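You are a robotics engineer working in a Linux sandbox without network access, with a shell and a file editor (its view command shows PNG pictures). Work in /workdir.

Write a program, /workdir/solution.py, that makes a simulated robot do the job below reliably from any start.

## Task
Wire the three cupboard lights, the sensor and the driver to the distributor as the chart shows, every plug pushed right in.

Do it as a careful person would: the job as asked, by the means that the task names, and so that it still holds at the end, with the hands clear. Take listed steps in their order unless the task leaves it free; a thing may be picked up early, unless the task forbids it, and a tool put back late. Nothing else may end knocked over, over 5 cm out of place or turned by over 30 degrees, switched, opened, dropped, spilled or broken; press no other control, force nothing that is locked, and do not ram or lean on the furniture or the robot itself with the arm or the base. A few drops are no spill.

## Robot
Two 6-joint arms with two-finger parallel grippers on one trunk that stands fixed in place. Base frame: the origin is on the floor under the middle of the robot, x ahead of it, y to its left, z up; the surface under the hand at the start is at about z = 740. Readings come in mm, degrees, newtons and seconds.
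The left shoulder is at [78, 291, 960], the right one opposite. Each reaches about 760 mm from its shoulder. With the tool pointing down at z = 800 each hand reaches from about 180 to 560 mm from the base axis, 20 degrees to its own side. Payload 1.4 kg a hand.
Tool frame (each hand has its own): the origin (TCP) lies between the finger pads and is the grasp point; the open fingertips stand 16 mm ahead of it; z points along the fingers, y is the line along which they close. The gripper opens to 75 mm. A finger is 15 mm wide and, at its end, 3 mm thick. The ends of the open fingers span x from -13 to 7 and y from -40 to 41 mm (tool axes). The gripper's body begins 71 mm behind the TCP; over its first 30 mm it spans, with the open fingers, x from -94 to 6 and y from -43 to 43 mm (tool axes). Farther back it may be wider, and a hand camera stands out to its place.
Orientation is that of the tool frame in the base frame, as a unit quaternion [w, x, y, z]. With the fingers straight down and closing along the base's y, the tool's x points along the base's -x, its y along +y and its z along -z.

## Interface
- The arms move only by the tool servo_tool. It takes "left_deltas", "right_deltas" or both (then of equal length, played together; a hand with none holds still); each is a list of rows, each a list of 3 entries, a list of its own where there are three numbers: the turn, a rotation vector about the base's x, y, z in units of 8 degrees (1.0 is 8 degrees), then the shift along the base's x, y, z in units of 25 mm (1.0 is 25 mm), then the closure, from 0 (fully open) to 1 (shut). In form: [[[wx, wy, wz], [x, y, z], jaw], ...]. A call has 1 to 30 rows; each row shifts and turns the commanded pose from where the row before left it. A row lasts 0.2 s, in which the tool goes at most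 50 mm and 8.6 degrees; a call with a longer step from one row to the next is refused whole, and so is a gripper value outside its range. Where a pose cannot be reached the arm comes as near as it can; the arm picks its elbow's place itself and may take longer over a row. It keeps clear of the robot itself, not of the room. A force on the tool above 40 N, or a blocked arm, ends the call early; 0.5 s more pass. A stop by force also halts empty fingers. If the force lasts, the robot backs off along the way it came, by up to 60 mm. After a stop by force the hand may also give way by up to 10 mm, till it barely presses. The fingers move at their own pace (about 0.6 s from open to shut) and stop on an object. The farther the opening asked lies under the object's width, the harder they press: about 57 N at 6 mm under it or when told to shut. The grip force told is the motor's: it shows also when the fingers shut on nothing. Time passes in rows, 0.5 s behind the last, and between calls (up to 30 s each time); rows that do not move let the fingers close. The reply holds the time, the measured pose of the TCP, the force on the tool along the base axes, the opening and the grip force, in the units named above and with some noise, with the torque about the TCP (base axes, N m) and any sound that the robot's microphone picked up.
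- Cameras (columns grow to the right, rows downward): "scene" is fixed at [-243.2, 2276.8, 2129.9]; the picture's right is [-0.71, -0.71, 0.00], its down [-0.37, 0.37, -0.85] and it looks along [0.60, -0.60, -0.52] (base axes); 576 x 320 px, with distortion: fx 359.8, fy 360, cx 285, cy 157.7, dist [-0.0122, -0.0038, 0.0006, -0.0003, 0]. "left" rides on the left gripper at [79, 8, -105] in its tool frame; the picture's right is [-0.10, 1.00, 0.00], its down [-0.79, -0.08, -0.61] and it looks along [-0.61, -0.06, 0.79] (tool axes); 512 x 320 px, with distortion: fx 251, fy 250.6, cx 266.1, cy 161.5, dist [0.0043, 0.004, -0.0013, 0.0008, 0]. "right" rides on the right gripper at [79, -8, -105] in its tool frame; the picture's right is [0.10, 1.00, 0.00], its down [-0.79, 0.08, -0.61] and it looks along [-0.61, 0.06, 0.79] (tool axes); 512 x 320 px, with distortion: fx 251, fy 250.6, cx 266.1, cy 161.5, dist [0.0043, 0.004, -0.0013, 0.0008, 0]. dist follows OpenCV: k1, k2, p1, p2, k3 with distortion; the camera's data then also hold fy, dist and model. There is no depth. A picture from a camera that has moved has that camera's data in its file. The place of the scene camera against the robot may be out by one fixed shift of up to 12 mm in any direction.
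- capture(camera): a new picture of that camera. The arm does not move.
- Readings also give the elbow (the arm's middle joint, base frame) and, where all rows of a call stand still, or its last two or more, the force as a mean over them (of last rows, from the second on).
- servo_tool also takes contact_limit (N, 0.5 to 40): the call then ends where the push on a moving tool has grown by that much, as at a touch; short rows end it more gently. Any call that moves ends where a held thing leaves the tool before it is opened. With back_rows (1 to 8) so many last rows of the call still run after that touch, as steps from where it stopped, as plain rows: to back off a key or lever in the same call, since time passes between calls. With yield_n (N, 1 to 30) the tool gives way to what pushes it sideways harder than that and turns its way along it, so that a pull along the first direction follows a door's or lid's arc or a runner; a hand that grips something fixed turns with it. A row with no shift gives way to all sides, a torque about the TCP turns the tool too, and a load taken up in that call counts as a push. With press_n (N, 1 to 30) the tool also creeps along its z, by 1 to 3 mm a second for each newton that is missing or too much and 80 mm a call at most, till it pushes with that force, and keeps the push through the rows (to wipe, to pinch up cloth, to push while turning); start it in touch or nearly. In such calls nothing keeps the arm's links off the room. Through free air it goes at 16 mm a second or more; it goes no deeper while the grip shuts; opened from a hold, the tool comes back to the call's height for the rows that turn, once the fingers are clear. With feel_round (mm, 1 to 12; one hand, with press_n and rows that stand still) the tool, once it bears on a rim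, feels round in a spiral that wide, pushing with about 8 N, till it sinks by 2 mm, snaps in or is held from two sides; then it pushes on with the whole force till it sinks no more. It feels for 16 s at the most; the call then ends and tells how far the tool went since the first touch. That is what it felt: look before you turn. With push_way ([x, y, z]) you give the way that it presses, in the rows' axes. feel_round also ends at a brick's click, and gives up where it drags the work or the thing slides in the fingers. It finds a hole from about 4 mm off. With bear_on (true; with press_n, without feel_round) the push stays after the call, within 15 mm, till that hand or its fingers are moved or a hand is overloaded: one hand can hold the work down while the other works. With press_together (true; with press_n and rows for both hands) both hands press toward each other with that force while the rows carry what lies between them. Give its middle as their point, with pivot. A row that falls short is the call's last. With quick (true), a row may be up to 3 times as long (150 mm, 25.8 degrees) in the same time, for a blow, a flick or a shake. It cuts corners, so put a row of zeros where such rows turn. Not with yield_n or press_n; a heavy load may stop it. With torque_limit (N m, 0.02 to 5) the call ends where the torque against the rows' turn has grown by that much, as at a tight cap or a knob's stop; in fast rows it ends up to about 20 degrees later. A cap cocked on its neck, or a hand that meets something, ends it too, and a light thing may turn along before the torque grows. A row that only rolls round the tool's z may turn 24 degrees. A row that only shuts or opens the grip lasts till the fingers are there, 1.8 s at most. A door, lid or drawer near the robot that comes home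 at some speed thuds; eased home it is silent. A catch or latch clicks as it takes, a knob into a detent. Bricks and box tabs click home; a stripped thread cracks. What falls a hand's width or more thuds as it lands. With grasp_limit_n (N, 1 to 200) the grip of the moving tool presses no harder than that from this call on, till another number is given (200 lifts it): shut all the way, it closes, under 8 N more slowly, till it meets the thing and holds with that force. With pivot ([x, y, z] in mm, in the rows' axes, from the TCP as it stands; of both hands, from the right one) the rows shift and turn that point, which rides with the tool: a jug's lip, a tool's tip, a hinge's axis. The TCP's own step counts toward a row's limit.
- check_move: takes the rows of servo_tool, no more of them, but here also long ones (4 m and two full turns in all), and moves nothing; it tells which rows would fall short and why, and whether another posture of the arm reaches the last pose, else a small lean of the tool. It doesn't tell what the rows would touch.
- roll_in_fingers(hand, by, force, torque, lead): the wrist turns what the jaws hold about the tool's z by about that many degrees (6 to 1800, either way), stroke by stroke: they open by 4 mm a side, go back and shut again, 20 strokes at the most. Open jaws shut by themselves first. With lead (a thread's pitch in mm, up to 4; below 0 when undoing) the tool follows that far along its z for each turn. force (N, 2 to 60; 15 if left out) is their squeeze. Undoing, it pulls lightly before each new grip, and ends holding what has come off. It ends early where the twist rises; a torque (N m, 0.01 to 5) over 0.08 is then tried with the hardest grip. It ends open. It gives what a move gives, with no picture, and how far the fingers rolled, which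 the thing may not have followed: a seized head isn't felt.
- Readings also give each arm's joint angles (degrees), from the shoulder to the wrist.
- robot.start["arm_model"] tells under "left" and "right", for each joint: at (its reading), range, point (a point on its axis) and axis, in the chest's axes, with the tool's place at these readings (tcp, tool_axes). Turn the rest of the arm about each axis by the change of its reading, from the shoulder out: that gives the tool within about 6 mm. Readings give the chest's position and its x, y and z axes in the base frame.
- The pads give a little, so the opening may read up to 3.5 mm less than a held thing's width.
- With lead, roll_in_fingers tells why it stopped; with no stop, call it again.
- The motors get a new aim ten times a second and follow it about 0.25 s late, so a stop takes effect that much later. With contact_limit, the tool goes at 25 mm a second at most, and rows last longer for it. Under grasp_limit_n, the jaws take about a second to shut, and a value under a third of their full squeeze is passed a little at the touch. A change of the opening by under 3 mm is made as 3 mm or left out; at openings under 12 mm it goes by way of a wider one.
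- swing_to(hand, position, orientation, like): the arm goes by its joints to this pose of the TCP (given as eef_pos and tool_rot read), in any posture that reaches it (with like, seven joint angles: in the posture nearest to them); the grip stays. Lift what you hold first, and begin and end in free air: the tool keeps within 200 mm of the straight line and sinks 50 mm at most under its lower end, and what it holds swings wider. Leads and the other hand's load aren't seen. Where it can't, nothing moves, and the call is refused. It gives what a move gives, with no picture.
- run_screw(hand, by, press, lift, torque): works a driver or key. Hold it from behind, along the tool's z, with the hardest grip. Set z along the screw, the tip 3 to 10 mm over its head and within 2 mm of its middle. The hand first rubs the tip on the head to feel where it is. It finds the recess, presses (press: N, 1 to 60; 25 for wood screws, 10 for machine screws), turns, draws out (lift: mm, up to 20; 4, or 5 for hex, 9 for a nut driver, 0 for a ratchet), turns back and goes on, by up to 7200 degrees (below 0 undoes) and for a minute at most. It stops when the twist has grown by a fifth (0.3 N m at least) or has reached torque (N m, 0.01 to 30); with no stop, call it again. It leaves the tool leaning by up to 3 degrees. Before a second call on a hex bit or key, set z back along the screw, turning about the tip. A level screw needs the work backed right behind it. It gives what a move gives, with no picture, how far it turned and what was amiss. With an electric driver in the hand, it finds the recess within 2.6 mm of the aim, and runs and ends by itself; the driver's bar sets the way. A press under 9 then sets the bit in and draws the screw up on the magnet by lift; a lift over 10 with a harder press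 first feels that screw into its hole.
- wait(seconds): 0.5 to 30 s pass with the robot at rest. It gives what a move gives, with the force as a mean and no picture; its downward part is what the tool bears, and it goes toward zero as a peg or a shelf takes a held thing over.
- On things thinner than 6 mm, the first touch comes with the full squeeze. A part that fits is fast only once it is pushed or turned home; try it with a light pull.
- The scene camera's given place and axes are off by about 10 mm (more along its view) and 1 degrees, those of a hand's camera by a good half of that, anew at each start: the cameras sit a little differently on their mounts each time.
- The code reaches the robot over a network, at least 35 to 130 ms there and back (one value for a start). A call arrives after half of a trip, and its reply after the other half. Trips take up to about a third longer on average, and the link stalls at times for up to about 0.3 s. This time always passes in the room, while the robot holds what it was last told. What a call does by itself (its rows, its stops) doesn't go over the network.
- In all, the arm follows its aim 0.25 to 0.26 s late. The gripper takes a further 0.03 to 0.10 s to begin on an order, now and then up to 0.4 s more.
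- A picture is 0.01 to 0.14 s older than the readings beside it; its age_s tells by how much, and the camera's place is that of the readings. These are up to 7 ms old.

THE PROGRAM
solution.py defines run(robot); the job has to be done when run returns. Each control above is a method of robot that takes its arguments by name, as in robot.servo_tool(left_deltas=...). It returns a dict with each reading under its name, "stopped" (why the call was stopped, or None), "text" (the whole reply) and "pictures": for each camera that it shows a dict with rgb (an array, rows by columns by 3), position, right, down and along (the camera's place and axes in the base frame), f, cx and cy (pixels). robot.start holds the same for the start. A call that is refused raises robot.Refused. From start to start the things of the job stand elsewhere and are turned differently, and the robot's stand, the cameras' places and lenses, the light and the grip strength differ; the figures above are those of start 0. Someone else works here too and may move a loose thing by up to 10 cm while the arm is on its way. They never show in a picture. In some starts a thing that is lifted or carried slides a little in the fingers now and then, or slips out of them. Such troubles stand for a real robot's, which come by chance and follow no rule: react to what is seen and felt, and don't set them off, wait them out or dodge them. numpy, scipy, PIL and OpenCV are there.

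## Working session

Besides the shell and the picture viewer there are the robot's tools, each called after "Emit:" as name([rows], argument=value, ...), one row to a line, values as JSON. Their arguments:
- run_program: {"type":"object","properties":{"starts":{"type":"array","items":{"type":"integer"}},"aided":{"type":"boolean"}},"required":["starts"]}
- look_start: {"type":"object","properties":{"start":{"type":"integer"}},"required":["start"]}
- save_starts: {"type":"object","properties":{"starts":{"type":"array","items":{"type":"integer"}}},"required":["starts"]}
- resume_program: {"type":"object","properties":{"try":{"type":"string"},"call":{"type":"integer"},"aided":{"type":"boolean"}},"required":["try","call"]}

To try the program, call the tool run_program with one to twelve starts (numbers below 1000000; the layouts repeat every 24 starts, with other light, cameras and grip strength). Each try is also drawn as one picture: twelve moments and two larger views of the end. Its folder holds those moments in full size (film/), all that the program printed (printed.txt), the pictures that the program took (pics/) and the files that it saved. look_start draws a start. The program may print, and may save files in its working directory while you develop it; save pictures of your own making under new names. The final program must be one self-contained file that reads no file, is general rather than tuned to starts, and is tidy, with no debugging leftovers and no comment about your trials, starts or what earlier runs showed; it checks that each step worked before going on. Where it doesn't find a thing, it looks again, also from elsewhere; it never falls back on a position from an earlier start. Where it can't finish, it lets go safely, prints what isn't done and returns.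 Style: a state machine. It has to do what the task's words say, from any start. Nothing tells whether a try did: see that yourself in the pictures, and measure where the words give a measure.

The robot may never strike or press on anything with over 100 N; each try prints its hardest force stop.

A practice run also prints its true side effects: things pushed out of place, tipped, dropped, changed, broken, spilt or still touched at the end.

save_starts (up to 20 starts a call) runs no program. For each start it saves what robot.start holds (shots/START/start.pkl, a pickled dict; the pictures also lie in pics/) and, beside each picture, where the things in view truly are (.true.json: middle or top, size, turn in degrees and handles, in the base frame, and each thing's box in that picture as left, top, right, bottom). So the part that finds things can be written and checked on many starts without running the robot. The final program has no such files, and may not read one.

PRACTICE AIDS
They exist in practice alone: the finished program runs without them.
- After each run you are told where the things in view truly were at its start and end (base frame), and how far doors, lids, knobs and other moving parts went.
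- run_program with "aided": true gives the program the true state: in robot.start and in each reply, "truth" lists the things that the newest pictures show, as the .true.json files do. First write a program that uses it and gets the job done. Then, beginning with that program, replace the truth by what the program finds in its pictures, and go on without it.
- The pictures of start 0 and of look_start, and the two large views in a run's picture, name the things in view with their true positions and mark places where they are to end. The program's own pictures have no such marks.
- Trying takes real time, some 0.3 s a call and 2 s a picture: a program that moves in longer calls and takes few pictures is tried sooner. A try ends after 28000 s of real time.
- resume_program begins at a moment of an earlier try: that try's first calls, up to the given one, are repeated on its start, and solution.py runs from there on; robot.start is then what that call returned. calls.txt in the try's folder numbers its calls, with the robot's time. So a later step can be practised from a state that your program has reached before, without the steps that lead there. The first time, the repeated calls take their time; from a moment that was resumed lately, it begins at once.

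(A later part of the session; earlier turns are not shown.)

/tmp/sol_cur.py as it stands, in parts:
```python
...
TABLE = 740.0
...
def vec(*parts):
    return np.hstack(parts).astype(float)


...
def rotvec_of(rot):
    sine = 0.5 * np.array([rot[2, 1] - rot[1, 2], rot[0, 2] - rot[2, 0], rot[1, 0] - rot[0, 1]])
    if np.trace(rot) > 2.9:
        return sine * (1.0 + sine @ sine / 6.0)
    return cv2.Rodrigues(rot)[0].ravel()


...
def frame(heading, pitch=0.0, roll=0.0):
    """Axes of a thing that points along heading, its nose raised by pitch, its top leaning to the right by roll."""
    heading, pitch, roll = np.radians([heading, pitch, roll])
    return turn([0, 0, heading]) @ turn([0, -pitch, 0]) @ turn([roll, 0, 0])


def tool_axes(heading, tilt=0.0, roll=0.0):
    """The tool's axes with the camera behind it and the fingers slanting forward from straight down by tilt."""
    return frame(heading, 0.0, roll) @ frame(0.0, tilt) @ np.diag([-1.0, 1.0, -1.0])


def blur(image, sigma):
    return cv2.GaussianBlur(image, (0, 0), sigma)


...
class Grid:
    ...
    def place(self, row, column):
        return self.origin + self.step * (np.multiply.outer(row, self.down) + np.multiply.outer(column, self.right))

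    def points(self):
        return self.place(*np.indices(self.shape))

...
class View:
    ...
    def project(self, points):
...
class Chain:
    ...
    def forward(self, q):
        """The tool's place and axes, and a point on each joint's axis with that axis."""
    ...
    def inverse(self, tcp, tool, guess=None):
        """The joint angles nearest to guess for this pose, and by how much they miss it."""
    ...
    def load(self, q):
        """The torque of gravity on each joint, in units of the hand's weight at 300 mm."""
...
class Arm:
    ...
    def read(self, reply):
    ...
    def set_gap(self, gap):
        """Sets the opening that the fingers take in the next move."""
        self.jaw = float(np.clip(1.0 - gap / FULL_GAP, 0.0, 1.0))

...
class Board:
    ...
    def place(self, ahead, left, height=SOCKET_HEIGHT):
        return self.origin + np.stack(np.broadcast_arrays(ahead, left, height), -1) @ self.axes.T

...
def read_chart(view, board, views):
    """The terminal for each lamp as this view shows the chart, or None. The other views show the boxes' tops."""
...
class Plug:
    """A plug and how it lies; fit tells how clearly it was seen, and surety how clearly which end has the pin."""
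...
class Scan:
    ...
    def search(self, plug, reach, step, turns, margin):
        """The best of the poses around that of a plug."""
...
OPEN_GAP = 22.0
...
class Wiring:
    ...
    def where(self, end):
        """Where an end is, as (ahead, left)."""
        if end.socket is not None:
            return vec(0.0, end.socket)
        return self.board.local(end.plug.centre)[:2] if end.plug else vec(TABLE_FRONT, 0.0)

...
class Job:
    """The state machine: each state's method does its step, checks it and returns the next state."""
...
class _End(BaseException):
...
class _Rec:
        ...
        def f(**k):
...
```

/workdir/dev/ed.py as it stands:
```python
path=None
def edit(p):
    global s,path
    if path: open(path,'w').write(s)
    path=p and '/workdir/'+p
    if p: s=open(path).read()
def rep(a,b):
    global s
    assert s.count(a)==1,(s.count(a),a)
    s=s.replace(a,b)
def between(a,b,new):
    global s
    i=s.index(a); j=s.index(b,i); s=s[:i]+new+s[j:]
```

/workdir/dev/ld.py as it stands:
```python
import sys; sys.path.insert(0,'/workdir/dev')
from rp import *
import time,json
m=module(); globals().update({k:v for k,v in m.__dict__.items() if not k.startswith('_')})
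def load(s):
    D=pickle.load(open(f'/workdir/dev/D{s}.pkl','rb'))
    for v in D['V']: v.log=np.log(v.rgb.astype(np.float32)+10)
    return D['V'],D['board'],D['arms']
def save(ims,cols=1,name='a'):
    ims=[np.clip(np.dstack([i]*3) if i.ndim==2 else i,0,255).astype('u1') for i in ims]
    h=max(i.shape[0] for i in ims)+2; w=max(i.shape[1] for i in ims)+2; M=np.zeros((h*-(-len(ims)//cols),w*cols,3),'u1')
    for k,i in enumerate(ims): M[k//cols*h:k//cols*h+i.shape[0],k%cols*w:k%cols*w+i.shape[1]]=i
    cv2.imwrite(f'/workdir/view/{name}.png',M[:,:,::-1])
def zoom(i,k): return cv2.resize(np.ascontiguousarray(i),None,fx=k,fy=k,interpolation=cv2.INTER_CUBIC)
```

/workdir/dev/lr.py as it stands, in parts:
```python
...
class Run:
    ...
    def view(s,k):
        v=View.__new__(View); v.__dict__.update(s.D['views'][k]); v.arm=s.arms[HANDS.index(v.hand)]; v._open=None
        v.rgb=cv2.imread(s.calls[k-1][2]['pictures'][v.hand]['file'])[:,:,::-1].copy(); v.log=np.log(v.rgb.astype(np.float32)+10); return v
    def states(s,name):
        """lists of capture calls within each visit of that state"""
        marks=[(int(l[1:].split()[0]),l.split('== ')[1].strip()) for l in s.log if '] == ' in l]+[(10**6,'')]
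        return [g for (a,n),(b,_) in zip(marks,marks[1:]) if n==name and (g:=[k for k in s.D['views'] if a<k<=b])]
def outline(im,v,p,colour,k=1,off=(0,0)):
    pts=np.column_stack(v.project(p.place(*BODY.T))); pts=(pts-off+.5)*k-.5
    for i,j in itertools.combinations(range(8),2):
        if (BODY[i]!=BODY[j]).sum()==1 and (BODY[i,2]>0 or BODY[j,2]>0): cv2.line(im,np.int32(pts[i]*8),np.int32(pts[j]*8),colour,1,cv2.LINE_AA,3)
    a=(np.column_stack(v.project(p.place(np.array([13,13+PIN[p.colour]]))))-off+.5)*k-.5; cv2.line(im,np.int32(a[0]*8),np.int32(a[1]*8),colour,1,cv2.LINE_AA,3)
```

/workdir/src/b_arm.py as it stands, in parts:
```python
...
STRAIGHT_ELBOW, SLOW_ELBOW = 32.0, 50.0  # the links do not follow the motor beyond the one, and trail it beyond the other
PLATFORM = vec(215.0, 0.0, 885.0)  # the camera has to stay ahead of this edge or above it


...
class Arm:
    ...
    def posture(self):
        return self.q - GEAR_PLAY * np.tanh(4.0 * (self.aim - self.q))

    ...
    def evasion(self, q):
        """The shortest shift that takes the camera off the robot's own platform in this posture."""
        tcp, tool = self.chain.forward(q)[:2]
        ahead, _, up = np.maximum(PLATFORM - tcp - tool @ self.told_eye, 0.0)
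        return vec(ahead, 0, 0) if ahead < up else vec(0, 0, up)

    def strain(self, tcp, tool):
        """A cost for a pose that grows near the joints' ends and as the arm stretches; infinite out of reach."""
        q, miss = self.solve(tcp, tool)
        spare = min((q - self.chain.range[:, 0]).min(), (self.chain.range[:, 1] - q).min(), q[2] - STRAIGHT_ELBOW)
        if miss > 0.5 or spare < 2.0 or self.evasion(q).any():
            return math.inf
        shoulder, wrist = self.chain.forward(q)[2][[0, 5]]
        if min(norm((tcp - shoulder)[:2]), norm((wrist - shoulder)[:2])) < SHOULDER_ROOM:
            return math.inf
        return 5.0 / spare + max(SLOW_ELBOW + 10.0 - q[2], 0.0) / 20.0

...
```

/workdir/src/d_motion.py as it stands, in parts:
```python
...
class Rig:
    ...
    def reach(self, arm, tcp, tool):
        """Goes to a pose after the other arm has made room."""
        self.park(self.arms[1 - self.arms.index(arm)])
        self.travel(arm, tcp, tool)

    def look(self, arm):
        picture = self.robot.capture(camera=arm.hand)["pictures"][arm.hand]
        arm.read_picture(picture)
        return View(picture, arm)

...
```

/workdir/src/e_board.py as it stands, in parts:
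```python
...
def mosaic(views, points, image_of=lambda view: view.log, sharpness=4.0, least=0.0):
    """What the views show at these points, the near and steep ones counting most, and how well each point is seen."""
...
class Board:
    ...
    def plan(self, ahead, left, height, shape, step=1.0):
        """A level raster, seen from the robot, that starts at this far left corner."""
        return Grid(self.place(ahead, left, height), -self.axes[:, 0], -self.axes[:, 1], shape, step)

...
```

View /workdir/view/a.png

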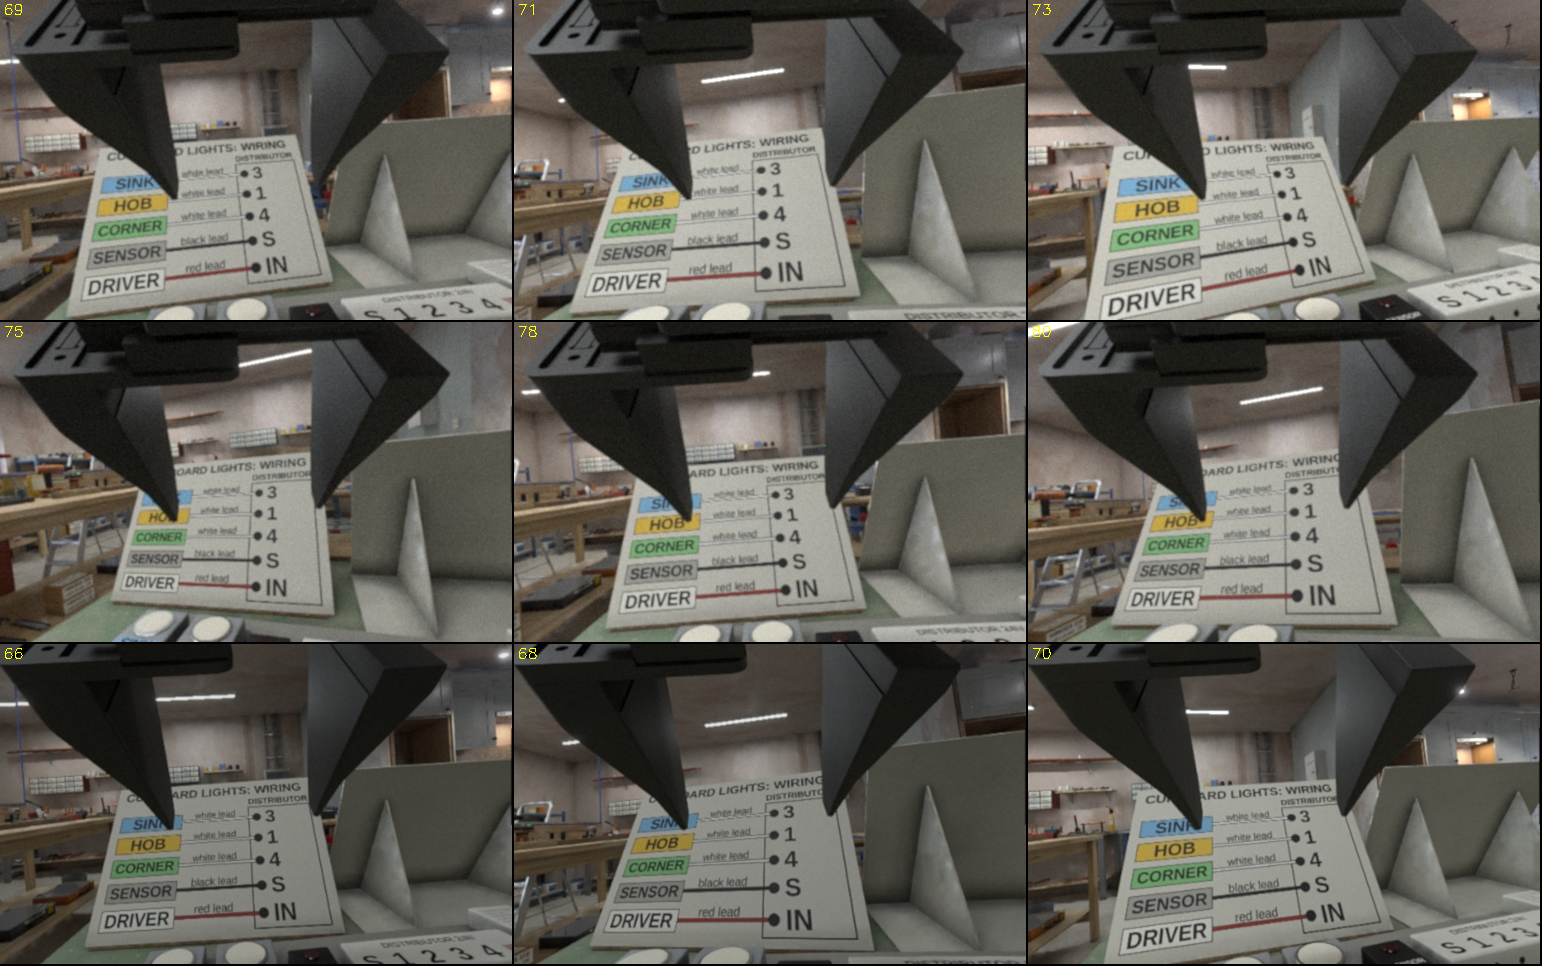

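```bash
cd /workdir && cat dev/build.py; ls dev/*.py | tr '\n' ' '; cat dev/exp_ring.py 2>/dev/null | head -30; grep -n "== " runs/028_start120/log.txt | sed -n '/\[40[0-9]/p;/\[41[0-9]/p'
```

```text
import glob,sys,re
# build.py final | [LIMIT=s] [AS=STATE] build.py dev [experiment.py|-] [run:n[:STATE] ...]
def source(extra=None,final=False,resume=None):
    parts=[open(f).read().rstrip('\n')+'\n' for f in sorted(glob.glob('/workdir/src/*.py'))]
    s='\n\n'.join(parts)
    if final: return ''.join(l for l in s.splitlines(True) if not l.rstrip().endswith('#DBG'))
    if extra and extra!='-':
        for e in extra.split(','): s+='\n\n'+open(e).read()
    return s+f'\n\n_RESUME = {resume!r}\n'+open('/workdir/dev/hooks.py').read()
if __name__=='__main__':
    a=sys.argv+[None]*5
    s=source(a[2],a[1]=='final',[('/workdir/runs/'+x.split(':')[0],int(x.split(':')[1]),(x.split(':')+[None])[2]) for x in a[3:] if x])
    import os
    if a[1]!='final' and os.environ.get('LIMIT'): s=s.replace('_LIMIT = 1800','_LIMIT = '+os.environ['LIMIT'])
    if os.environ.get('AS'): s=s.replace('_RESUME_AS = None','_RESUME_AS = %r'%os.environ['AS'])
    compile(s,'solution.py','exec'); open('/workdir/solution.py','w').write(s); print(len(s.splitlines()),'lines')
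dev/an1.py dev/an2.py dev/an3.py dev/build.py dev/cache.py dev/cal1.py dev/dry.py dev/ed.py dev/exp2.py dev/exp3.py dev/exp4.py dev/exp5.py dev/exp6.py dev/exp6a.py dev/exp7.py dev/exp8.py dev/exp_ring.py dev/explib.py dev/fing.py dev/geo.py dev/geo2.py dev/hooks.py dev/ih.py dev/ih2.py dev/ih3.py dev/ih4.py dev/ih5.py dev/ihx.py dev/kin.py dev/lag.py dev/lag2.py dev/lag3.py dev/ld.py dev/lr.py dev/mksnaps.py dev/norun.py dev/ortho.py dev/ortho2.py dev/pic.py dev/pu.py dev/reach.py dev/redo.py dev/rp.py dev/sfm.py dev/sfm2.py dev/sfm3.py dev/sfm4.py dev/sfm5.py dev/t1.py dev/t10.py dev/t11.py dev/t12.py dev/t13.py dev/t14.py dev/t15.py dev/t16.py dev/t17.py dev/t18.py dev/t19.py dev/t2.py dev/t20.py dev/t21.py dev/t22.py dev/t23.py dev/t24.py dev/t25.py dev/t26.py dev/t27.py dev/t3.py dev/t30.py dev/t31.py dev/t32.py dev/t33.py dev/t34.py dev/t35.py dev/t36.py dev/t37.py dev/t38.py dev/t4.py dev/t5.py dev/t6.py dev/t7.py dev/t8.py dev/t9.py dev/tips.py dev/truth.py dev/up.py dev/x_jam.py def _inspect(self):
    rig, end, arm = self.rig, self.end, self.plan.grip.arm
    arm.set_gap(0.0)
    tool = tool_axes(-48.0, 3.0)
    def at_elbow(e):
        best = min(((abs(arm.solve(vec(78, 291, 0) + r * level(-52.0) + 835 * UP, tool)[0][2] - e), r) for r in range(250, 600, 2)))
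        return vec(78, 291, 0) + best[1] * level(-52.0) + 835 * UP
    rig.reach(arm, at_elbow(90), tool); rig.robot.wait(seconds=2.0)
    def go(e, pace):
        q0, q1 = arm.q, arm.solve(at_elbow(e), tool)[0]
        p = rig.path(arm, [(at_elbow(e), tool)], 2.0)
        s = np.r_[0, np.cumsum(np.abs(np.diff(p[:, 2])))]
        n = max(1, round(s[-1] / pace)); p = np.transpose([np.interp(np.linspace(0, s[-1], n + 1)[1:], s, j) for j in p.T])
        t0 = _T[0]; rig.follow(arm, p); note("go", round(q0[2]), e, pace, "rows", n, "took", round(_T[0] - t0, 1))
        v = rig.look(arm)
        for k in range(2):
            rig.play(arm, [arm.aim] * 2); v = rig.look(arm)
        rig.robot.wait(seconds=1.0)
    for e, pace in ((120, 15), (90, 15), (60, 15), (90, 15), (60, 5), (45, 15), (60, 15), (45, 3), (30, 3), (45, 3), (30, 8), (45, 8), (30, 1.5), (60, 5), (30, 5), (90, 10), (45, 8)):
        go(e, pace)
    raise _End()
Job.inspect = _inspect
250:[408 667s] == CHOOSE
253:[408 667s] == INSPECT
256:[411 678s] == PICK
258:[413 682s] == RECOVER
259:[415 684s] == SCAN
```

```bash
cd /workdir && cat > dev/exp_body.py <<'EOF'
def _pick(self):
    rig = self.rig; rng = np.random.default_rng(0); out = []
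    for arm in self.arms[::-1]:
        arm.set_gap(OPEN_GAP); rig.reach(arm, vec(330, arm.side * 120, 930), tool_axes(0, 10)); n = 0
        while n < (420 if arm.side < 0 else 200):
            x, y = rng.uniform(170, 320), arm.side * rng.uniform(-150, 480); heading, tilt, roll = rng.uniform(-180, 180), rng.uniform(-35, 45), rng.choice([0, 0, -14, 14])
            tool = tool_axes(heading, tilt, roll); qs = [arm.chain.inverse(vec(x, y, z), tool) for z in (894, 820, 750)]
            if max(m for q, m in qs) > 0.5 or min(q[2] for q, m in qs) < 30: continue
            poses = [arm.chain.forward(q)[:2] for q in np.linspace(arm.aim, qs[0][0], 7)] + [(vec(x, y, z), tool) for z in np.arange(888, 749, -6.0)]
            rows = [[(np.degrees(rotvec_of(b[1] @ a[1].T)) / 8.0).tolist(), ((b[0] - a[0]) / 25.0).tolist(), arm.jaw] for a, b in zip(poses, poses[1:])]
            try: r = rig.robot._r.check_move(**{arm.hand + "_deltas": rows})
            except rig.robot.Refused as e: r = dict(text="refused " + str(e))
            out.append((arm.hand, x, y, heading, tilt, roll, r["text"])); n += 1
    _pk.dump(out, open("body.pkl", "wb")); raise _End()
Job.pick = _pick
EOF
python3 dev/build.py dev dev/exp_body.py 028_start120:411
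```

```text
2254 lines
```

Emit:
resume_program(try="028_start120", call=411)

```text
start 120: the program ran to its end; ended at 719 s after 623 calls; force stops 0; side effects: none; picture: runs/029_start120/film.png
truly, at the start (base frame, mm): white lead middle [280.0, 91.0, 742.0]; white plug middle [305.0, 326.0, 746.0], turned -90.0 degrees; white plug middle [257.0, -144.0, 746.0], turned 74.0 degrees; white lead middle [370.0, 23.0, 742.0]; white plug middle [359.0, 259.0, 746.0], turned -43.0 degrees; white plug middle [378.0, -213.0, 746.0], turned 49.0 degrees; white lead middle [387.0, 132.0, 742.0]; white plug middle [361.0, 367.0, 746.0], turned -106.0 degrees; white plug middle [412.0, -103.0, 746.0], turned 77.0 degrees; black lead middle [470.0, 166.0, 743.0]; black plug middle [469.0, 319.0, 746.0], turned -112.0 degrees; black plug middle [469.0, 12.0, 746.0], turned 101.0 degrees; red lead middle [401.0, -192.0, 747.0]; red plug middle [294.0, -222.0, 746.0], turned -170.0 degrees
truly, at the end (base frame, mm): white lead middle [273.0, -56.0, 746.0]; white plug middle [468.0, -20.0, 771.0], turned -127.0 degrees; white plug middle [254.0, -203.0, 746.0], turned -23.0 degrees; white lead middle [327.0, 128.0, 747.0]; white plug middle [348.0, 334.0, 746.0], turned -46.0 degrees; white plug middle [468.0, 12.0, 770.0], turned -27.0 degrees; white lead middle [410.0, 169.0, 748.0]; white plug middle [361.0, 371.0, 746.0], turned 7.0 degrees; white plug middle [468.0, 76.0, 771.0], turned -163.0 degrees; black lead middle [392.0, 230.0, 744.0]; black plug middle [458.0, 344.0, 746.0], turned -143.0 degrees; black plug middle [456.0, 121.0, 747.0], turned 158.0 degrees; red lead middle [388.0, -119.0, 747.0]; red plug middle [414.0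, -81.0, 746.0], turned 6.0 degrees; blue rag middle [38.0, -629.0, 843.0], its own corners [[143.0, -509.0, 843.0], [-75.0, -523.0, 844.0], [-62.0, -742.0, 843.0], [155.0, -729.0, 844.0]], 100% lying open; wiring chart middle [725.0, 298.0, 872.0], turned -95.0 degrees
dev time limit
```

```bash
cd /workdir && python3 - <<'EOF'
import pickle,re,collections
D=pickle.load(open('runs/029_start120/body.pkl','rb'))
C=collections.Counter(re.sub(r'[-\d.]+','#',d[6])[:130] for d in D)
for k,v in C.most_common(8): print(v,repr(k))
print([d for d in D if 'body' in d[6]][3])
EOF
```

```text
397 'every row is in reach'
14 "right hand would fall short: row #, #, #, #, #, #, #, #, #, #, #, #, # (row #: the arm would meet the robot's body; short by # mm "
11 "right hand would fall short: row #, #, #, #, #, #, #, #, #, #, #, #, #, #, # (row #: the arm would meet the robot's body; short by"
10 "right hand would fall short: row #, #, #, #, #, #, #, #, #, #, #, #, #, #, #, # (row #: the arm would meet the robot's body; short"
10 "right hand would fall short: row #, #, #, #, #, #, #, #, #, # (row #: the arm would meet the robot's body; short by # mm and # deg"
10 "right hand would fall short: row #, #, #, #, #, #, #, # (row #: the arm would meet the robot's body; short by # mm and # degrees; "
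10 "right hand would fall short: row #, #, #, #, #, #, #, #, #, #, # (row #: the arm would meet the robot's body; short by # mm and # "
10 "left hand would fall short: row #, #, #, #, #, #, #, #, #, #, #, #, #, #, #, #, #, #, #, # (row #: the arm would meet the robot's "
('right', 224.76652523672428, 83.5379738707554, 46.478934554295336, 39.17236424542939, np.int64(14), "right hand would fall short: row 17, 18, 19, 20, 21, 22, 23, 24, 25, 26, 27, 28, 29, 30 (row 17: the arm would meet the robot's body; short by 6.0 mm and 0.0 degrees; no clear posture reaches the last pose from here; it does with the tool turned by [10.0, 7.0, 9.0] degrees about the base axes)")
```

```bash
cd /workdir && python3 dev/build.py dev && cat > dev/t39.py <<'EOF'
exec(open('/workdir/dev/lr.py').read())
D=pickle.load(open('/workdir/runs/029_start120/body.pkl','rb')); R=Run('028_start120'); A={a.hand:a for a in R.arms}
S=[]
for hand,x,y,h,t,r,text in D:
    lim=750.
    if 'body' in text:
        rows=list(map(int,re.search(r'row ([\d, ]+) \(',text).group(1).split(',')))
        if rows[0]<=6: lim=900.
        else: lim=888-6*(rows[0]-7)+float(re.search(r'short by ([\d.]+) mm',text).group(1))
    elif 'every' not in text: continue
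    S.append((hand,x,y,h,t,r,lim))
print(len(S),sum(s[-1]>750 for s in S))
def limit(s,pts,edge,top):
    """lowest tcp z at which none of the points is behind the edge and under the top"""
    P=pts@tool_axes(*s[3:6]).T+[s[1],s[2],0]
    return np.clip(np.where(P[:,0]<edge,top-P[:,2],0).max(),750,900)
if __name__=='__main__':
    for s in sorted(S,key=lambda s:s[3]):
        if 756<s[-1]<890 and abs(s[3])>110:
            T=tool_axes(*s[3:6]); P=np.array([(-94,-43,-62),(-94,43,-62),(79,0,-105)])@T.T+[s[1],s[2],s[-1]]; q=A[s[0]].chain.inverse(vec(s[1],s[2],s[-1]),T)[0]
            print(s[0][0],np.round(s[1:]),P[P[:2,0].argmin()].round(),'wrist',A[s[0]].chain.forward(q)[2][[3,5]].round().tolist())
EOF
python3 dev/t39.py | cut -c1-170 | head -40
```

```text
2237 lines
620 223
r [ 200.  -59. -179.   -8.  -14.  849.] [ 98. -32. 907.] wrist [[128.0, -118.0, 1074.0], [140.0, -91.0, 969.0]]
l [ 264.   49. -172.   -4.    0.  801.] [161.  78. 856.] wrist [[208.0, 43.0, 1038.0], [211.0, 42.0, 928.0]]
r [ 211. -441. -171.  -20.   14.  856.] [  95. -411.  871.] wrist [[100.0, -402.0, 1063.0], [121.0, -429.0, 961.0]]
l [ 238.  -12. -169.   -7.    0.  824.] [131.  11. 874.] wrist [[174.0, -23.0, 1058.0], [179.0, -23.0, 949.0]]
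r [ 239. -449. -169.  -30.   14.  863.] [ 120. -427.  860.] wrist [[106.0, -420.0, 1052.0], [133.0, -446.0, 952.0]]
l [ 184.  -73. -169.   13.   14.  857.] [ 97. -27. 926.] wrist [[167.0, -18.0, 1096.0], [166.0, -42.0, 991.0]]
l [ 222.  -79. -169.  -27.   14.  862.] [104. -57. 864.] wrist [[102.0, -56.0, 1059.0], [121.0, -76.0, 956.0]]
l [ 226.  107. -159.    4.    0.  813.] [127. 114. 882.] wrist [[197.0, 94.0, 1056.0], [194.0, 94.0, 947.0]]
l [ 230.   57. -158.  -17.   14.  849.] [111.  61. 869.] wrist [[128.0, 70.0, 1063.0], [145.0, 51.0, 958.0]]
r [ 191. -435. -157.   27.  -14.  800.] [ 134. -440.  906.] wrist [[265.0, -478.0, 1030.0], [224.0, -457.0, 933.0]]
r [ 180. -380. -156.   -7.    0.  864.] [  70. -382.  913.] wrist [[120.0, -406.0, 1097.0], [124.0, -405.0, 988.0]]
r [ 192. -458. -155.  -25.    0.  804.] [  73. -466.  820.] wrist [[93.0, -514.0, 1009.0], [106.0, -498.0, 904.0]]
r [ 202. -342. -153.  -33.  -14.  883.] [  83. -356.  895.] wrist [[110.0, -447.0, 1066.0], [116.0, -409.0, 967.0]]
l [ 177. -141. -145.    9.    0.  872.] [  85. -152.  948.] wrist [[162.0, -146.0, 1117.0], [159.0, -154.0, 1008.0]]
r [ 261. -398. -144.  -32.   14.  870.] [ 144. -429.  863.] wrist [[136.0, -436.0, 1057.0], [162.0, -443.0, 955.0]]
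l [ 249.  222. -141.  -28.  -14.  852.] [137. 183. 873.] wrist [[188.0, 108.0, 1046.0], [185.0, 142.0, 944.0]]
l [ 268.  186. -141.   -0.   14.  770.] [159. 171. 819.] wrist [[194.0, 200.0, 1003.0], [213.0, 183.0, 897.0]]
l [ 173.  174. -136.  -25.  -14.  872.] [ 67. 125. 898.] wrist [[123.0, 45.0, 1068.0], [121.0, 91.0, 969.0]]
l [ 219.  272. -136.    5.    0.  817.] [126. 242. 887.] wrist [[200.0, 251.0, 1060.0], [195.0, 249.0, 951.0]]
l [ 181.   -3. -133.   35.  -14.  867.] [141. -22. 979.] wrist [[253.0, 11.0, 1097.0], [231.0, 4.0, 996.0]]
l [ 172.  -91. -126.   44.    0.  876.] [122. -86. 986.] wrist [[207.0, 2.0, 1095.0], [206.0, -44.0, 1001.0]]
r [ 227. -347. -126.   -3.  -14.  806.] [ 148. -410.  872.] wrist [[243.0, -423.0, 1037.0], [223.0, -407.0, 931.0]]
r [ 190. -350. -125.   -8.    0.  853.] [  97. -408.  902.] wrist [[154.0, -406.0, 1086.0], [155.0, -401.0, 977.0]]
r [ 218. -425. -125.  -14.   14.  822.] [ 116. -483.  848.] wrist [[138.0, -467.0, 1042.0], [153.0, -470.0, 935.0]]
l [ 219.  -76. -123.  -12.    0.  835.] [ 125. -139.  877.] wrist [[179.0, -150.0, 1062.0], [180.0, -134.0, 954.0]]
r [ 195. -398. -116.   12.   14.  843.] [ 105. -441.  911.] wrist [[138.0, -372.0, 1081.0], [158.0, -397.0, 976.0]]
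l [ 202.  145. -116.   11.   14.  836.] [112.  99. 902.] wrist [[147.0, 172.0, 1073.0], [165.0, 143.0, 969.0]]
l [ 208.  122. -111.  -10.    0.  834.] [130.  41. 879.] wrist [[185.0, 48.0, 1064.0], [184.0, 61.0, 956.0]]
l [ 212.  297. -110.  -31.   14.  870.] [132. 207. 864.] wrist [[147.0, 184.0, 1060.0], [155.0, 206.0, 957.0]]
r [ 203. -114.  110.   35.  -14.  817.] [125. -98. 908.] wrist [[162.0, -205.0, 1040.0], [186.0, -161.0, 946.0]]
r [ 222. -216.  113.  -24.   14.  842.] [ 145. -128.  870.] wrist [[229.0, -81.0, 1040.0], [209.0, -121.0, 941.0]]
r [242.  38. 115. -15.   0. 813.] [158. 117. 848.] wrist [[210.0, 130.0, 1034.0], [210.0, 108.0, 928.0]]
r [221. -65. 117.   1.   0. 812.] [140.  -2. 876.] wrist [[202.0, -30.0, 1053.0], [202.0, -28.0, 944.0]]
r [227. 142. 118.   5.   0. 802.] [147. 200. 871.] wrist [[211.0, 165.0, 1045.0], [211.0, 171.0, 936.0]]
r [ 184. -210.  118.  -33.   14.  874.] [  94. -130.  885.] wrist [[162.0, -47.0, 1048.0], [150.0, -104.0, 957.0]]
r [ 201. -259.  118.   27.    0.  802.] [ 137. -231.  900.] wrist [[234.0, -290.0, 1043.0], [211.0, -277.0, 939.0]]
r [175. -69. 121.   3.   0. 875.] [ 91. -14. 941.] wrist [[155.0, -40.0, 1117.0], [155.0, -37.0, 1008.0]]
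r [ 253. -224.  125.  -23.    0.  840.] [ 154. -159.  860.] wrist [[197.0, -131.0, 1049.0], [199.0, -149.0, 943.0]]
r [ 220. -106.  133.    0.    0.  821.] [125. -66. 883.] wrist [[190.0, -73.0, 1061.0], [190.0, -73.0, 952.0]]
```

```bash
cd /workdir && cat > dev/t40.py <<'EOF'
import sys; src=open('/workdir/dev/t39.py').read().split("if __name__")[0]; exec(src)
S=[s for s in S if s[-1]<899]
T=np.array([tool_axes(*s[3:6]) for s in S]); X=np.array([s[1] for s in S]); L=np.array([s[-1] for s in S]); side=np.array([1 if s[0]=='left' else -1 for s in S])
def lim(p):
    X0,Z0=p[:2]; out=np.full(len(S),750.)
    for k,(cx,cz,r) in enumerate(p[2:].reshape(-1,3)):
        c=np.einsum('nij,nj->ni',T,np.c_[np.full(len(S),cx),8*side*(k==0),np.full(len(S),cz)]); d=np.maximum(X+c[:,0]-X0,0)
        out=np.maximum(out,np.where(d<r,Z0+np.sqrt(np.maximum(r*r-d*d,0))-c[:,2],0))
    return out
for n in (2,3):
    b=[(100,220),(780,880),(60,100),(-125,-85),(5,70)]+[(-95,20),(-180,10),(5,90)]*n
    r=optimize.differential_evolution(lambda p:np.minimum(np.abs(lim(p)-L),25).mean(),b,seed=1,maxiter=500,popsize=12,tol=1e-4); e=lim(r.x)-L
    print(n,r.x.round(1),r.fun.round(2),'missed>6',(e<-6).sum(),'over>6',(e>6).sum())
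EOF
python3 dev/t40.py
```

```text
620 223
2 [ 158.1  854.5   82.7 -122.1   21.3  -50.4  -75.5   53.8   -2.9   -1.    24.9] 2.77 missed>6 44 over>6 33
3 [ 161.6  857.4   81.7 -121.7   18.4  -16.5  -41.8   34.7   -3.4   -0.1   20.1  -58.1  -77.    45.9] 2.24 missed>6 24 over>6 33
```

```bash
cd /workdir && cat > dev/t41.py <<'EOF'
import sys; src=open('/workdir/dev/t39.py').read().split("if __name__")[0]; exec(src)
S=[s for s in S if s[-1]<899 and s[1]>205]
T=np.array([tool_axes(*s[3:6]) for s in S]); X=np.array([s[1] for s in S]); L=np.array([s[-1] for s in S]); side=np.array([1 if s[0]=='left' else -1 for s in S])
def lim(p):
    out=np.full(len(S),750.); X0,Z0=p[:2]
    for c in [(p[2],0,p[3])]+[(p[4],y*p[5],p[6]) for y in (-1,1)]:
        c=T@np.array(c); out=np.maximum(out,np.where(X+c[:,0]<X0,Z0-c[:,2],0))
    return out
def cost(p):
    e=lim(p)-L; return (np.minimum(np.maximum(-e,0),30)*15+np.minimum(np.maximum(e,0),40)).mean()
r=optimize.differential_evolution(cost,[(150,230),(840,910),(60,120),(-140,-80),(-120,-30),(0,60),(-110,-30)],seed=1,maxiter=400,popsize=15,tol=1e-4)
for p in (r.x,[215,885,79,-105,0,0,-105],[185,880,94,-112,-94,35,-65],[180,875,95,-110,-94,43,-62],[190,880,90,-110,-94,30,-62]):
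    e=lim(p)-L; print(np.round(p),len(S),'blocked',(L>750).sum(),'missed',(e<-1).sum(),'false block',((L==750)&(e>3)).sum())
e=lim(r.x)-L
for s,x in zip(S,e):
    if x<-1: print(s[0],np.round(s[1:]),round(x))
p=[215,885,79,-105,0,0,-105]; print('old camera rule, false blocks:',[np.round(s[1:6]).tolist() for s,x,l in zip(S,lim(p)-L,L) if l==750 and x>3][:12])
EOF
python3 dev/t41.py
```

```text
620 223
[ 194.  893.   70. -133.  -63.   29.  -69.] 480 blocked 118 missed 5 false block 44
[ 215  885   79 -105    0    0 -105] 480 blocked 118 missed 43 false block 111
[ 185  880   94 -112  -94   35  -65] 480 blocked 118 missed 11 false block 75
[ 180  875   95 -110  -94   43  -62] 480 blocked 118 missed 15 false block 63
[ 190  880   90 -110  -94   30  -62] 480 blocked 118 missed 9 false block 84
right [ 215. -194.   40.   14.    0.  876.] -96
right [ 224. -208.    1.   15.    0.  785.] -2
right [ 213. -455.  -24.   30.    0.  825.] -13
right [ 215. -247.  138.    3.    0.  823.] -2
left [233. 239.  20.  27.   0. 809.] -4
old camera rule, false blocks: [[218.0, -224.0, -58.0, -4.0, -14.0], [236.0, -451.0, -0.0, -1.0, 14.0], [319.0, -448.0, -14.0, 26.0, -14.0], [253.0, -360.0, 22.0, -12.0, -14.0], [317.0, -382.0, -27.0, 43.0, 14.0], [234.0, -117.0, 31.0, -25.0, 0.0], [240.0, -369.0, 65.0, 32.0, -14.0], [282.0, 95.0, -27.0, -3.0, 14.0], [213.0, 6.0, 70.0, 21.0, 0.0], [243.0, -150.0, -87.0, -23.0, 14.0], [254.0, -94.0, 45.0, 12.0, 0.0], [314.0, -230.0, 5.0, 32.0, 14.0]]
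```

```bash
cd /workdir && for s in 120 124 140 141 132; do echo "--- $s"; grep -E "\] (plan|down|shut|drawn|TROUBLE|inspect)" runs/028_start$s/log.txt | grep -B3 -E "under the fingers|plug alone|keep it" | grep -v "^--" | grep -v "inspect" | sed 's/  */ /g' | cut -c1-170; done
```

```text
--- 120
[93 132s] plan black [-20. -13.] -92 to 80.0 left cost 2.8 z [ 0.17 0.24 -0.96] along -3 roll 0.0 goal ([-46.0, 110.0], 3)
[97 140s] down [ 0.31 -0.14 4.81] [-2. 2. 3.4]
[100 143s] TROUBLE PICK something lies under the fingers
[123 178s] plan black [-17. -14.] -114 to 80.0 right cost 9.0 z [-0.5 0.21 -0.84] rev along 2 roll 0.0 goal ([-66.0, 110.0], -79)
[129 195s] down [-0.42 1.01 4.57] [-0.2 0.1 4.2]
[132 198s] TROUBLE PICK something lies under the fingers
--- 124
[697 1174s] plan black [-36. 200.] 6 to 139.0 left cost 9.3 z [ 0.17 0.24 -0.96] along -35 roll 0.0 goal ([-156.0, 200.0], 6)
[702 1183s] down [ 1.6 -0.24 5.6 ] [ 0. -0.2 3. ]
[705 1186s] TROUBLE PICK something lies under the fingers
[728 1218s] plan black [-36. 201.] 8 to 139.0 left cost 10.9 z [ 0.5 0. -0.87] along -35 roll 0.0 goal ([-116.0, 141.0], 8)
[732 1225s] down [ 0.35 -0.51 4.52] [-1.8 1.3 4.9]
[735 1228s] TROUBLE PICK something lies under the fingers
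[758 1261s] plan black [-36. 201.] 8 to 139.0 left cost 13.3 z [ 0.5 0. -0.87] along -35 roll 0.0 goal ([-116.0, 141.0], 8)
[762 1268s] down [-0.19 0.21 4.44] [-1.4 0.6 4.7]
[765 1271s] TROUBLE PICK something lies under the fingers
[788 1304s] plan black [-35. 200.] 24 to 139.0 left cost 7.9 z [ 0.67 0. -0.74] along -7 roll 0.0 goal ([-115.0, 140.0], 24)
[802 1322s] down [ 4.14 0.91 13.79] [-5.7 1.3 9.5]
[802 1322s] TROUBLE PICK something lies under the fingers
--- 140
[204 309s] plan white [ -44. -163.] -76 to -16.0 left cost 0.6 z [ 0.56 0. -0.83] along -3 roll 0 goal None
[212 325s] down [ 3.13 2.27 10.23] [-1.3 0.6 2.7]
[215 328s] TROUBLE PICK something lies under the fingers
[238 362s] plan white [ -38. -163.] -68 to -16.0 right cost 1.0 z [ 0.44 0. -0.9 ] along -7 roll 0 goal None
[245 376s] down [0.29 3.1 8.45] [-1.8 0.2 4.2]
[245 376s] TROUBLE PICK something lies under the fingers
--- 141
[94 133s] plan black [ -18. -145.] -79 to 80.0 left cost 4.6 z [ 0.5 0.21 -0.84] along -3 roll 0.0 goal ([-56.0, 100.0], 1)
[108 149s] down [ 0.89 1.92 18.12] [-3.1 2.3 10. ]
[108 149s] TROUBLE PICK something lies under the fingers
[136 203s] down [0.26 0.9 3.91] [-0.9 -0.2 3.3]
[140 207s] shut [-0.03 1.04 2.74] [ 0.02 -0.54 -0.16] 21.8 [-3.6 -0.5 4.9]
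[141 210s] drawn 21.8 [ 2.4 1.3 -1.8]
[141 210s] TROUBLE DRAW the fingers did not keep it
[166 252s] plan black [ -16. -141.] -72 to 80.0 left cost 6.8 z [ 0.67 0. -0.74] along -7 roll 0.0 goal ([-46.0, 100.0], -7)
[171 263s] down [1.25 1.15 6.67] [-3.6 2. 3.1]
[171 263s] TROUBLE PICK something lies under the fingers
--- 132
[92 140s] plan black [-21. -66.] -89 to 80.0 left cost 3.3 z [ 0.17 0.24 -0.96] along -3 roll 0.0 goal ([-46.0, 110.0], -9)
[97 151s] down [0.54 0.66 4.57] [-2.1 1.5 1.8]
[101 155s] shut [0.42 4.02 6.51] [-0.24 -0.58 -0.02] 0.0 [-0.6 0.9 3.6]
[101 155s] TROUBLE PICK the fingers did not close on the plug alone
```

```bash
cd /workdir && cat > dev/cl.py <<'EOF'
"""cl.py RUN:call ... : the last close look before a call, cropped about the planned plug, upright"""
exec(open('/workdir/dev/lr.py').read())
out=[]; K=float(os.environ.get('K',2.2)); W=int(os.environ.get('W',85))
for a in sys.argv[1:]:
    n,c=a.split(':'); R=Run(n); c=int(c)
    k=max(j for j in R.D['views'] if j<=c); v=R.view(k)
    l=[l for l in R.log if '] plan ' in l and int(l[1:].split()[0])<=c][-1]; g=re.search(r'plan (\w+) \[ *([-\d.]+) +([-\d.]+) *\] (-?\d+)',l)
    p=Plug(g[1],R.board.place(float(g[2]),float(g[3]),TABLE+6.5),frame(float(g[4])))
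    u,w=map(int,v.project(p.centre)); u=np.clip(u,W,511-W); w=np.clip(w,W*3//4,319-W*3//4); off=(u-W,w-W*3//4)
    im=np.ascontiguousarray(zoom(255*(v.rgb[off[1]:w+W*3//4,off[0]:u+W]/255)**.7,K).clip(0,255).astype('u1'))
    if not os.environ.get('NO'): outline(im,v,p,(255,255,0),K,off)
    im=np.ascontiguousarray(im[::-1,::-1]); cv2.putText(im,f'{n[-3:]} {k}',(2,12),0,.45,(0,255,255)); out.append(im)
save(out,int(1520//out[0].shape[1]),'a')
EOF
python3 dev/cl.py 028_start120:97 028_start120:129 028_start124:702 028_start124:802 028_start140:212 028_start140:245 028_start141:108 028_start141:136 028_start141:171 028_start132:97 028_start124:732 028_start124:835; grep -E "\] (plan|down|shut|drawn|TROUBLE|==)" runs/028_start124/log.txt | sed -n '/^\[6[5-9][0-9]/p;/^\[8[0-4][0-9]/p' | grep -v == | sed 's/  */ /g' | cut -c1-150
```

```text
[693 1165s] plan black [-38. 201.] -2 to 139.0 left cost 9.3 z [ 0.17 0.24 -0.96] along -35 roll 0.0 goal ([-158.0, 201.0], -2)
[697 1174s] plan black [-36. 200.] 6 to 139.0 left cost 9.3 z [ 0.17 0.24 -0.96] along -35 roll 0.0 goal ([-156.0, 200.0], 6)
[802 1322s] down [ 4.14 0.91 13.79] [-5.7 1.3 9.5]
[802 1322s] TROUBLE PICK something lies under the fingers
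[821 1346s] plan black [-33. 202.] 10 to 139.0 left cost 16.0 z [ 0.5 0. -0.87] along -35 roll 0.0 goal ([-113.0, 142.0], 10)
[825 1356s] plan black [-35. 201.] 4 to 139.0 left cost 16.0 z [ 0.5 0. -0.87] along -35 roll 0.0 goal ([-115.0, 141.0], 4)
[831 1365s] down [-0.04 -1.33 2.73] [-0.2 0.9 4.9]
[835 1369s] shut [ 1.98 -3.61 2.44] [-0.67 -0.6 -0.34] 0.5 [-3.5 1.3 5.6]
[840 1384s] plan black [-115. 139.] 4 to 139.0 left cost 0.2 z [ 0.44 0. -0.9 ] along -3 roll 0 goal None
[843 1388s] plan black [-112. 144.] 0 to 139.0 left cost 0.2 z [ 0.44 0. -0.9 ] along -3 roll 0 goal None
[847 1395s] down [-0.65 0.09 -0.47] [-0.8 0.8 1.7]
[848 1396s] shut [-0.46 0.89 -0.49] [-0.05 0.08 0.19] 12.2 [-0.4 1. 1.8]
```

View /workdir/view/a.png

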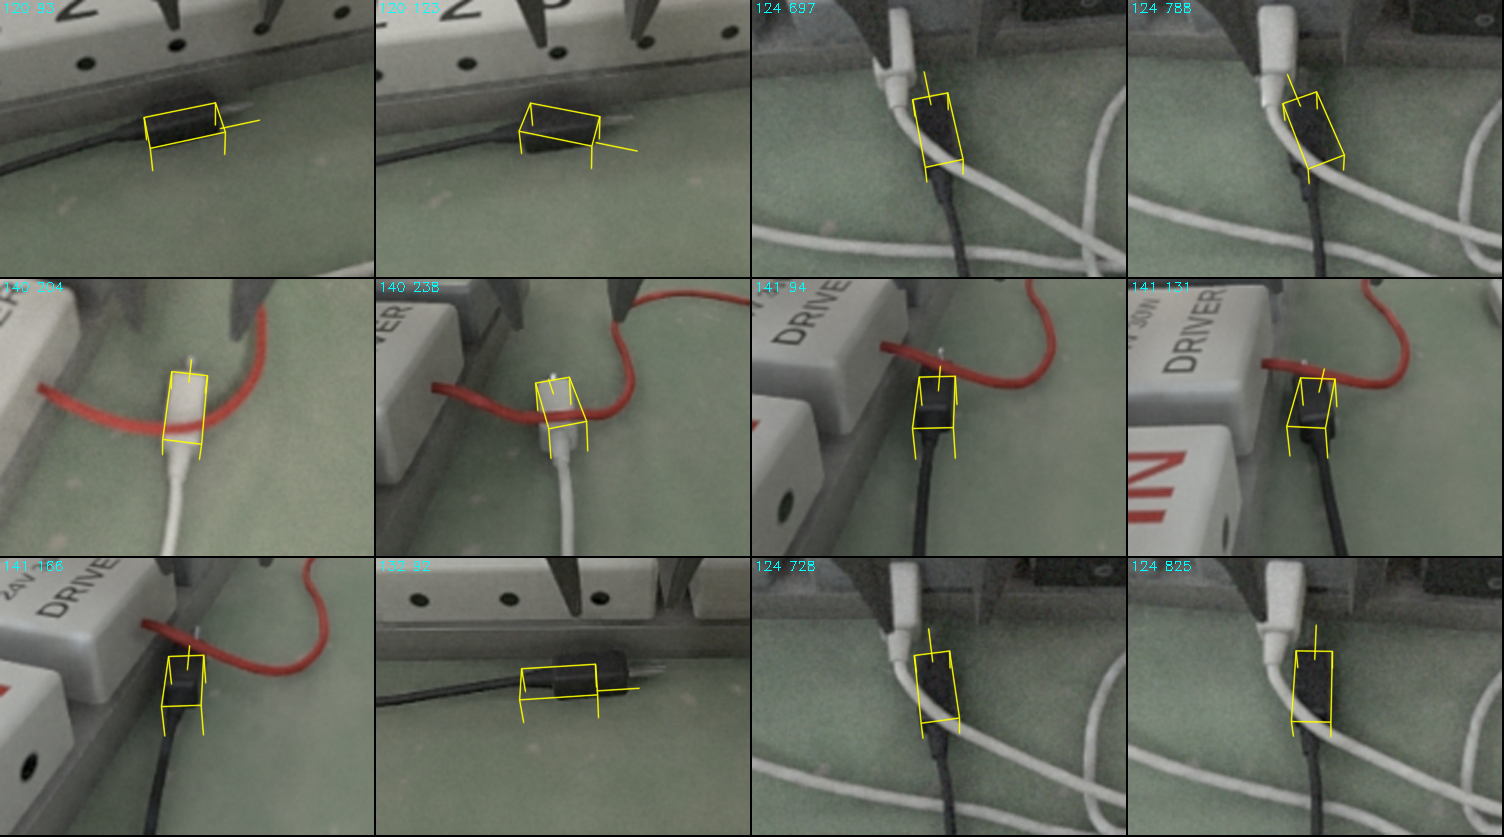

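```bash
cd /workdir
cat > /tmp/e.py <<'EOF'
exec(open('/workdir/dev/ed.py').read())
edit('src/b_arm.py')
rep('''PLATFORM = vec(215.0, 0.0, 885.0)  # the camera has to stay ahead of this edge or above it
''','''PLATFORM = vec(200.0, 0.0, 898.0)  # the hand's bulges, by the camera and the gripper's body, stay ahead of it or above
BULGES = np.array([(70.0, 0.0, -133.0), (-63.0, -29.0, -69.0), (-63.0, 29.0, -69.0)])
''')
between('        """The shortest shift that takes the camera','    def strain','''        """The shortest shift that takes the hand off the robot's own platform in this posture."""
        tcp, tool = self.chain.forward(q)[:2]
        depths = (PLATFORM - tcp - BULGES @ tool.T)[:, ::2]
        ahead, up = depths[(depths > 0.0).all(1)].max(0, initial=0.0)
        return vec(ahead, 0, 0) if ahead < up else vec(0, 0, up)

''')
edit(None)
EOF
python3 /tmp/e.py; cat > dev/t42.py <<'EOF'
"""chart windows and prints of all runs -> dev/digits.pkl"""
exec(open('/workdir/dev/lr.py').read())
import glob
out=[]
for d in sorted(glob.glob('/workdir/runs/02[58]_*')+glob.glob('/workdir/runs/019_*')):
    n=d.split('/')[-1]
    try: R=Run(n); first=R.states('CHART')[0]
    except Exception as e: print(n,e); continue
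    vs=[R.view(k) for k in R.D['views'] if k<first[0]]
    for k in first[:4]:
        got=[]; m.read_digit=lambda w,p: got.append((w.copy(),p)) or '1'
        m.read_chart(R.view(k),R.board,vs)
        out+=[(n,k,'314'[i],w,p) for i,(w,p) in enumerate(got)]
pickle.dump(out,open('/workdir/dev/digits.pkl','wb')); print(len(out))
ims=[]
for n in ('028_start130','028_start126','028_start140','028_start128','025_start107'):
    o=[x for x in out if x[0]==n][:6]; f=lambda a,k:zoom((a-a.min())/(a.max()-a.min())*255,k)
    ims+=[f(p,2.8) for p in o[0][4]]+[f(x[3],3) for x in o]
save(ims,10,'a')
EOF
python3 dev/t42.py
```

```text
231
```

View /workdir/view/a.png

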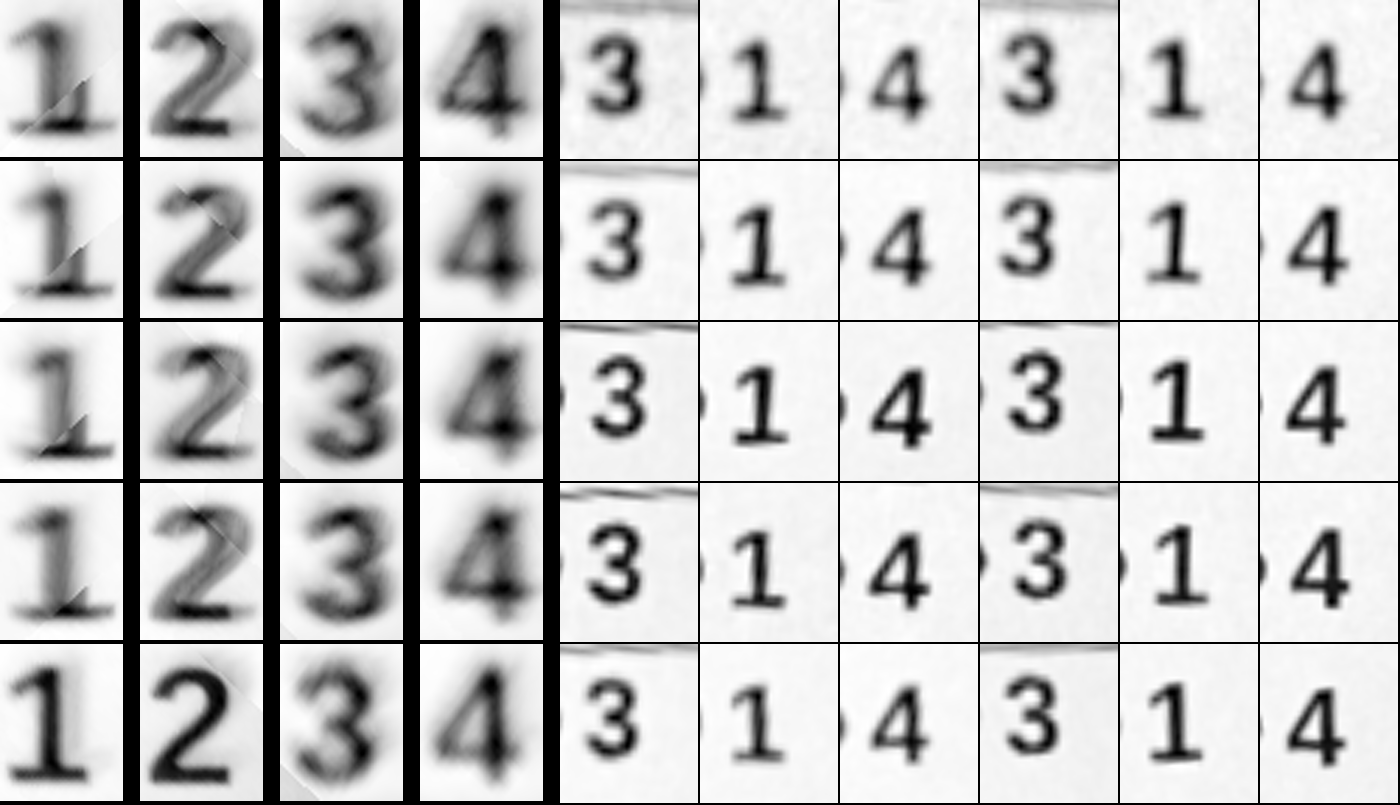

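```bash
cd /workdir && grep -n "BOX_TOP" src/*.py | head -3; sed -n 60,145p src/e_board.py | grep -n "def clearance" -A14; cat > dev/t43.py <<'EOF'
exec(open('/workdir/dev/lr.py').read())
for n in ('028_start130','028_start126','028_start140','028_start128','025_start100'):
    R=Run(n); first=R.states('CHART')[0]; vs=[R.view(k) for k in R.D['views'] if k<first[0]]; res=[]
    for a,l,shape in ((34,90,(56,360)),(22,297+30,(40,120)),(22,213+30,(40,120)),(22,-223+30,(40,120)),(30,139+22,(50,88)),(40,-144+26,(70,104))):
        H=np.arange(776,800,1.0); c=[np.std((lambda g:g-blur(g,5))(mosaic(vs,R.board.plan(a,l,h,shape,.5).points(),sharpness=2.)[0].mean(2))) for h in H]
        res.append(H[np.argmax(c)])
    print(n,res)
EOF
python3 dev/t43.py
```

```text
src/c_calibration.py:6:BOX_TOP = TABLE + 44.0
src/c_calibration.py:84:        for height, on_table in ((0.0, True), (BOX_TOP - TABLE, False)):
src/c_calibration.py:144:        height = np.where(flat, TABLE, BOX_TOP)
76:    def clearance(self, points):
77-        """How far each point is from the table, the board and the things behind it."""
78-        ahead, left, height = np.moveaxis(self.local(points), -1, 0)
79-        beside = np.maximum(np.maximum(left - PLATE[2], PLATE[1] - left), 0.0)
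80-
81-        def outside(front, top):
82-            gaps = np.stack([front - ahead, height - top, np.where(beside > 0, beside, -np.inf)])
83-            return np.where(gaps.max(0) > 0, norm(np.maximum(gaps, 0.0), 0), gaps.max(0))
84-
85-        return np.minimum.reduce([height - TABLE, BACK_WALL - ahead, outside(PLATE[0], PLATE_TOP),
86-                                  outside(0.0, BOX_TOP), outside(25.0, BOX_TOP + 6.0)])
028_start130 [np.float64(787.0), np.float64(785.0), np.float64(785.0), np.float64(785.0), np.float64(786.0), np.float64(788.0)]
028_start126 [np.float64(787.0), np.float64(785.0), np.float64(785.0), np.float64(785.0), np.float64(785.0), np.float64(787.0)]
028_start140 [np.float64(787.0), np.float64(785.0), np.float64(785.0), np.float64(785.0), np.float64(785.0), np.float64(787.0)]
028_start128 [np.float64(787.0), np.float64(785.0), np.float64(785.0), np.float64(785.0), np.float64(785.0), np.float64(787.0)]
025_start100 [np.float64(786.0), np.float64(784.0), np.float64(784.0), np.float64(784.0), np.float64(784.0), np.float64(786.0)]
```

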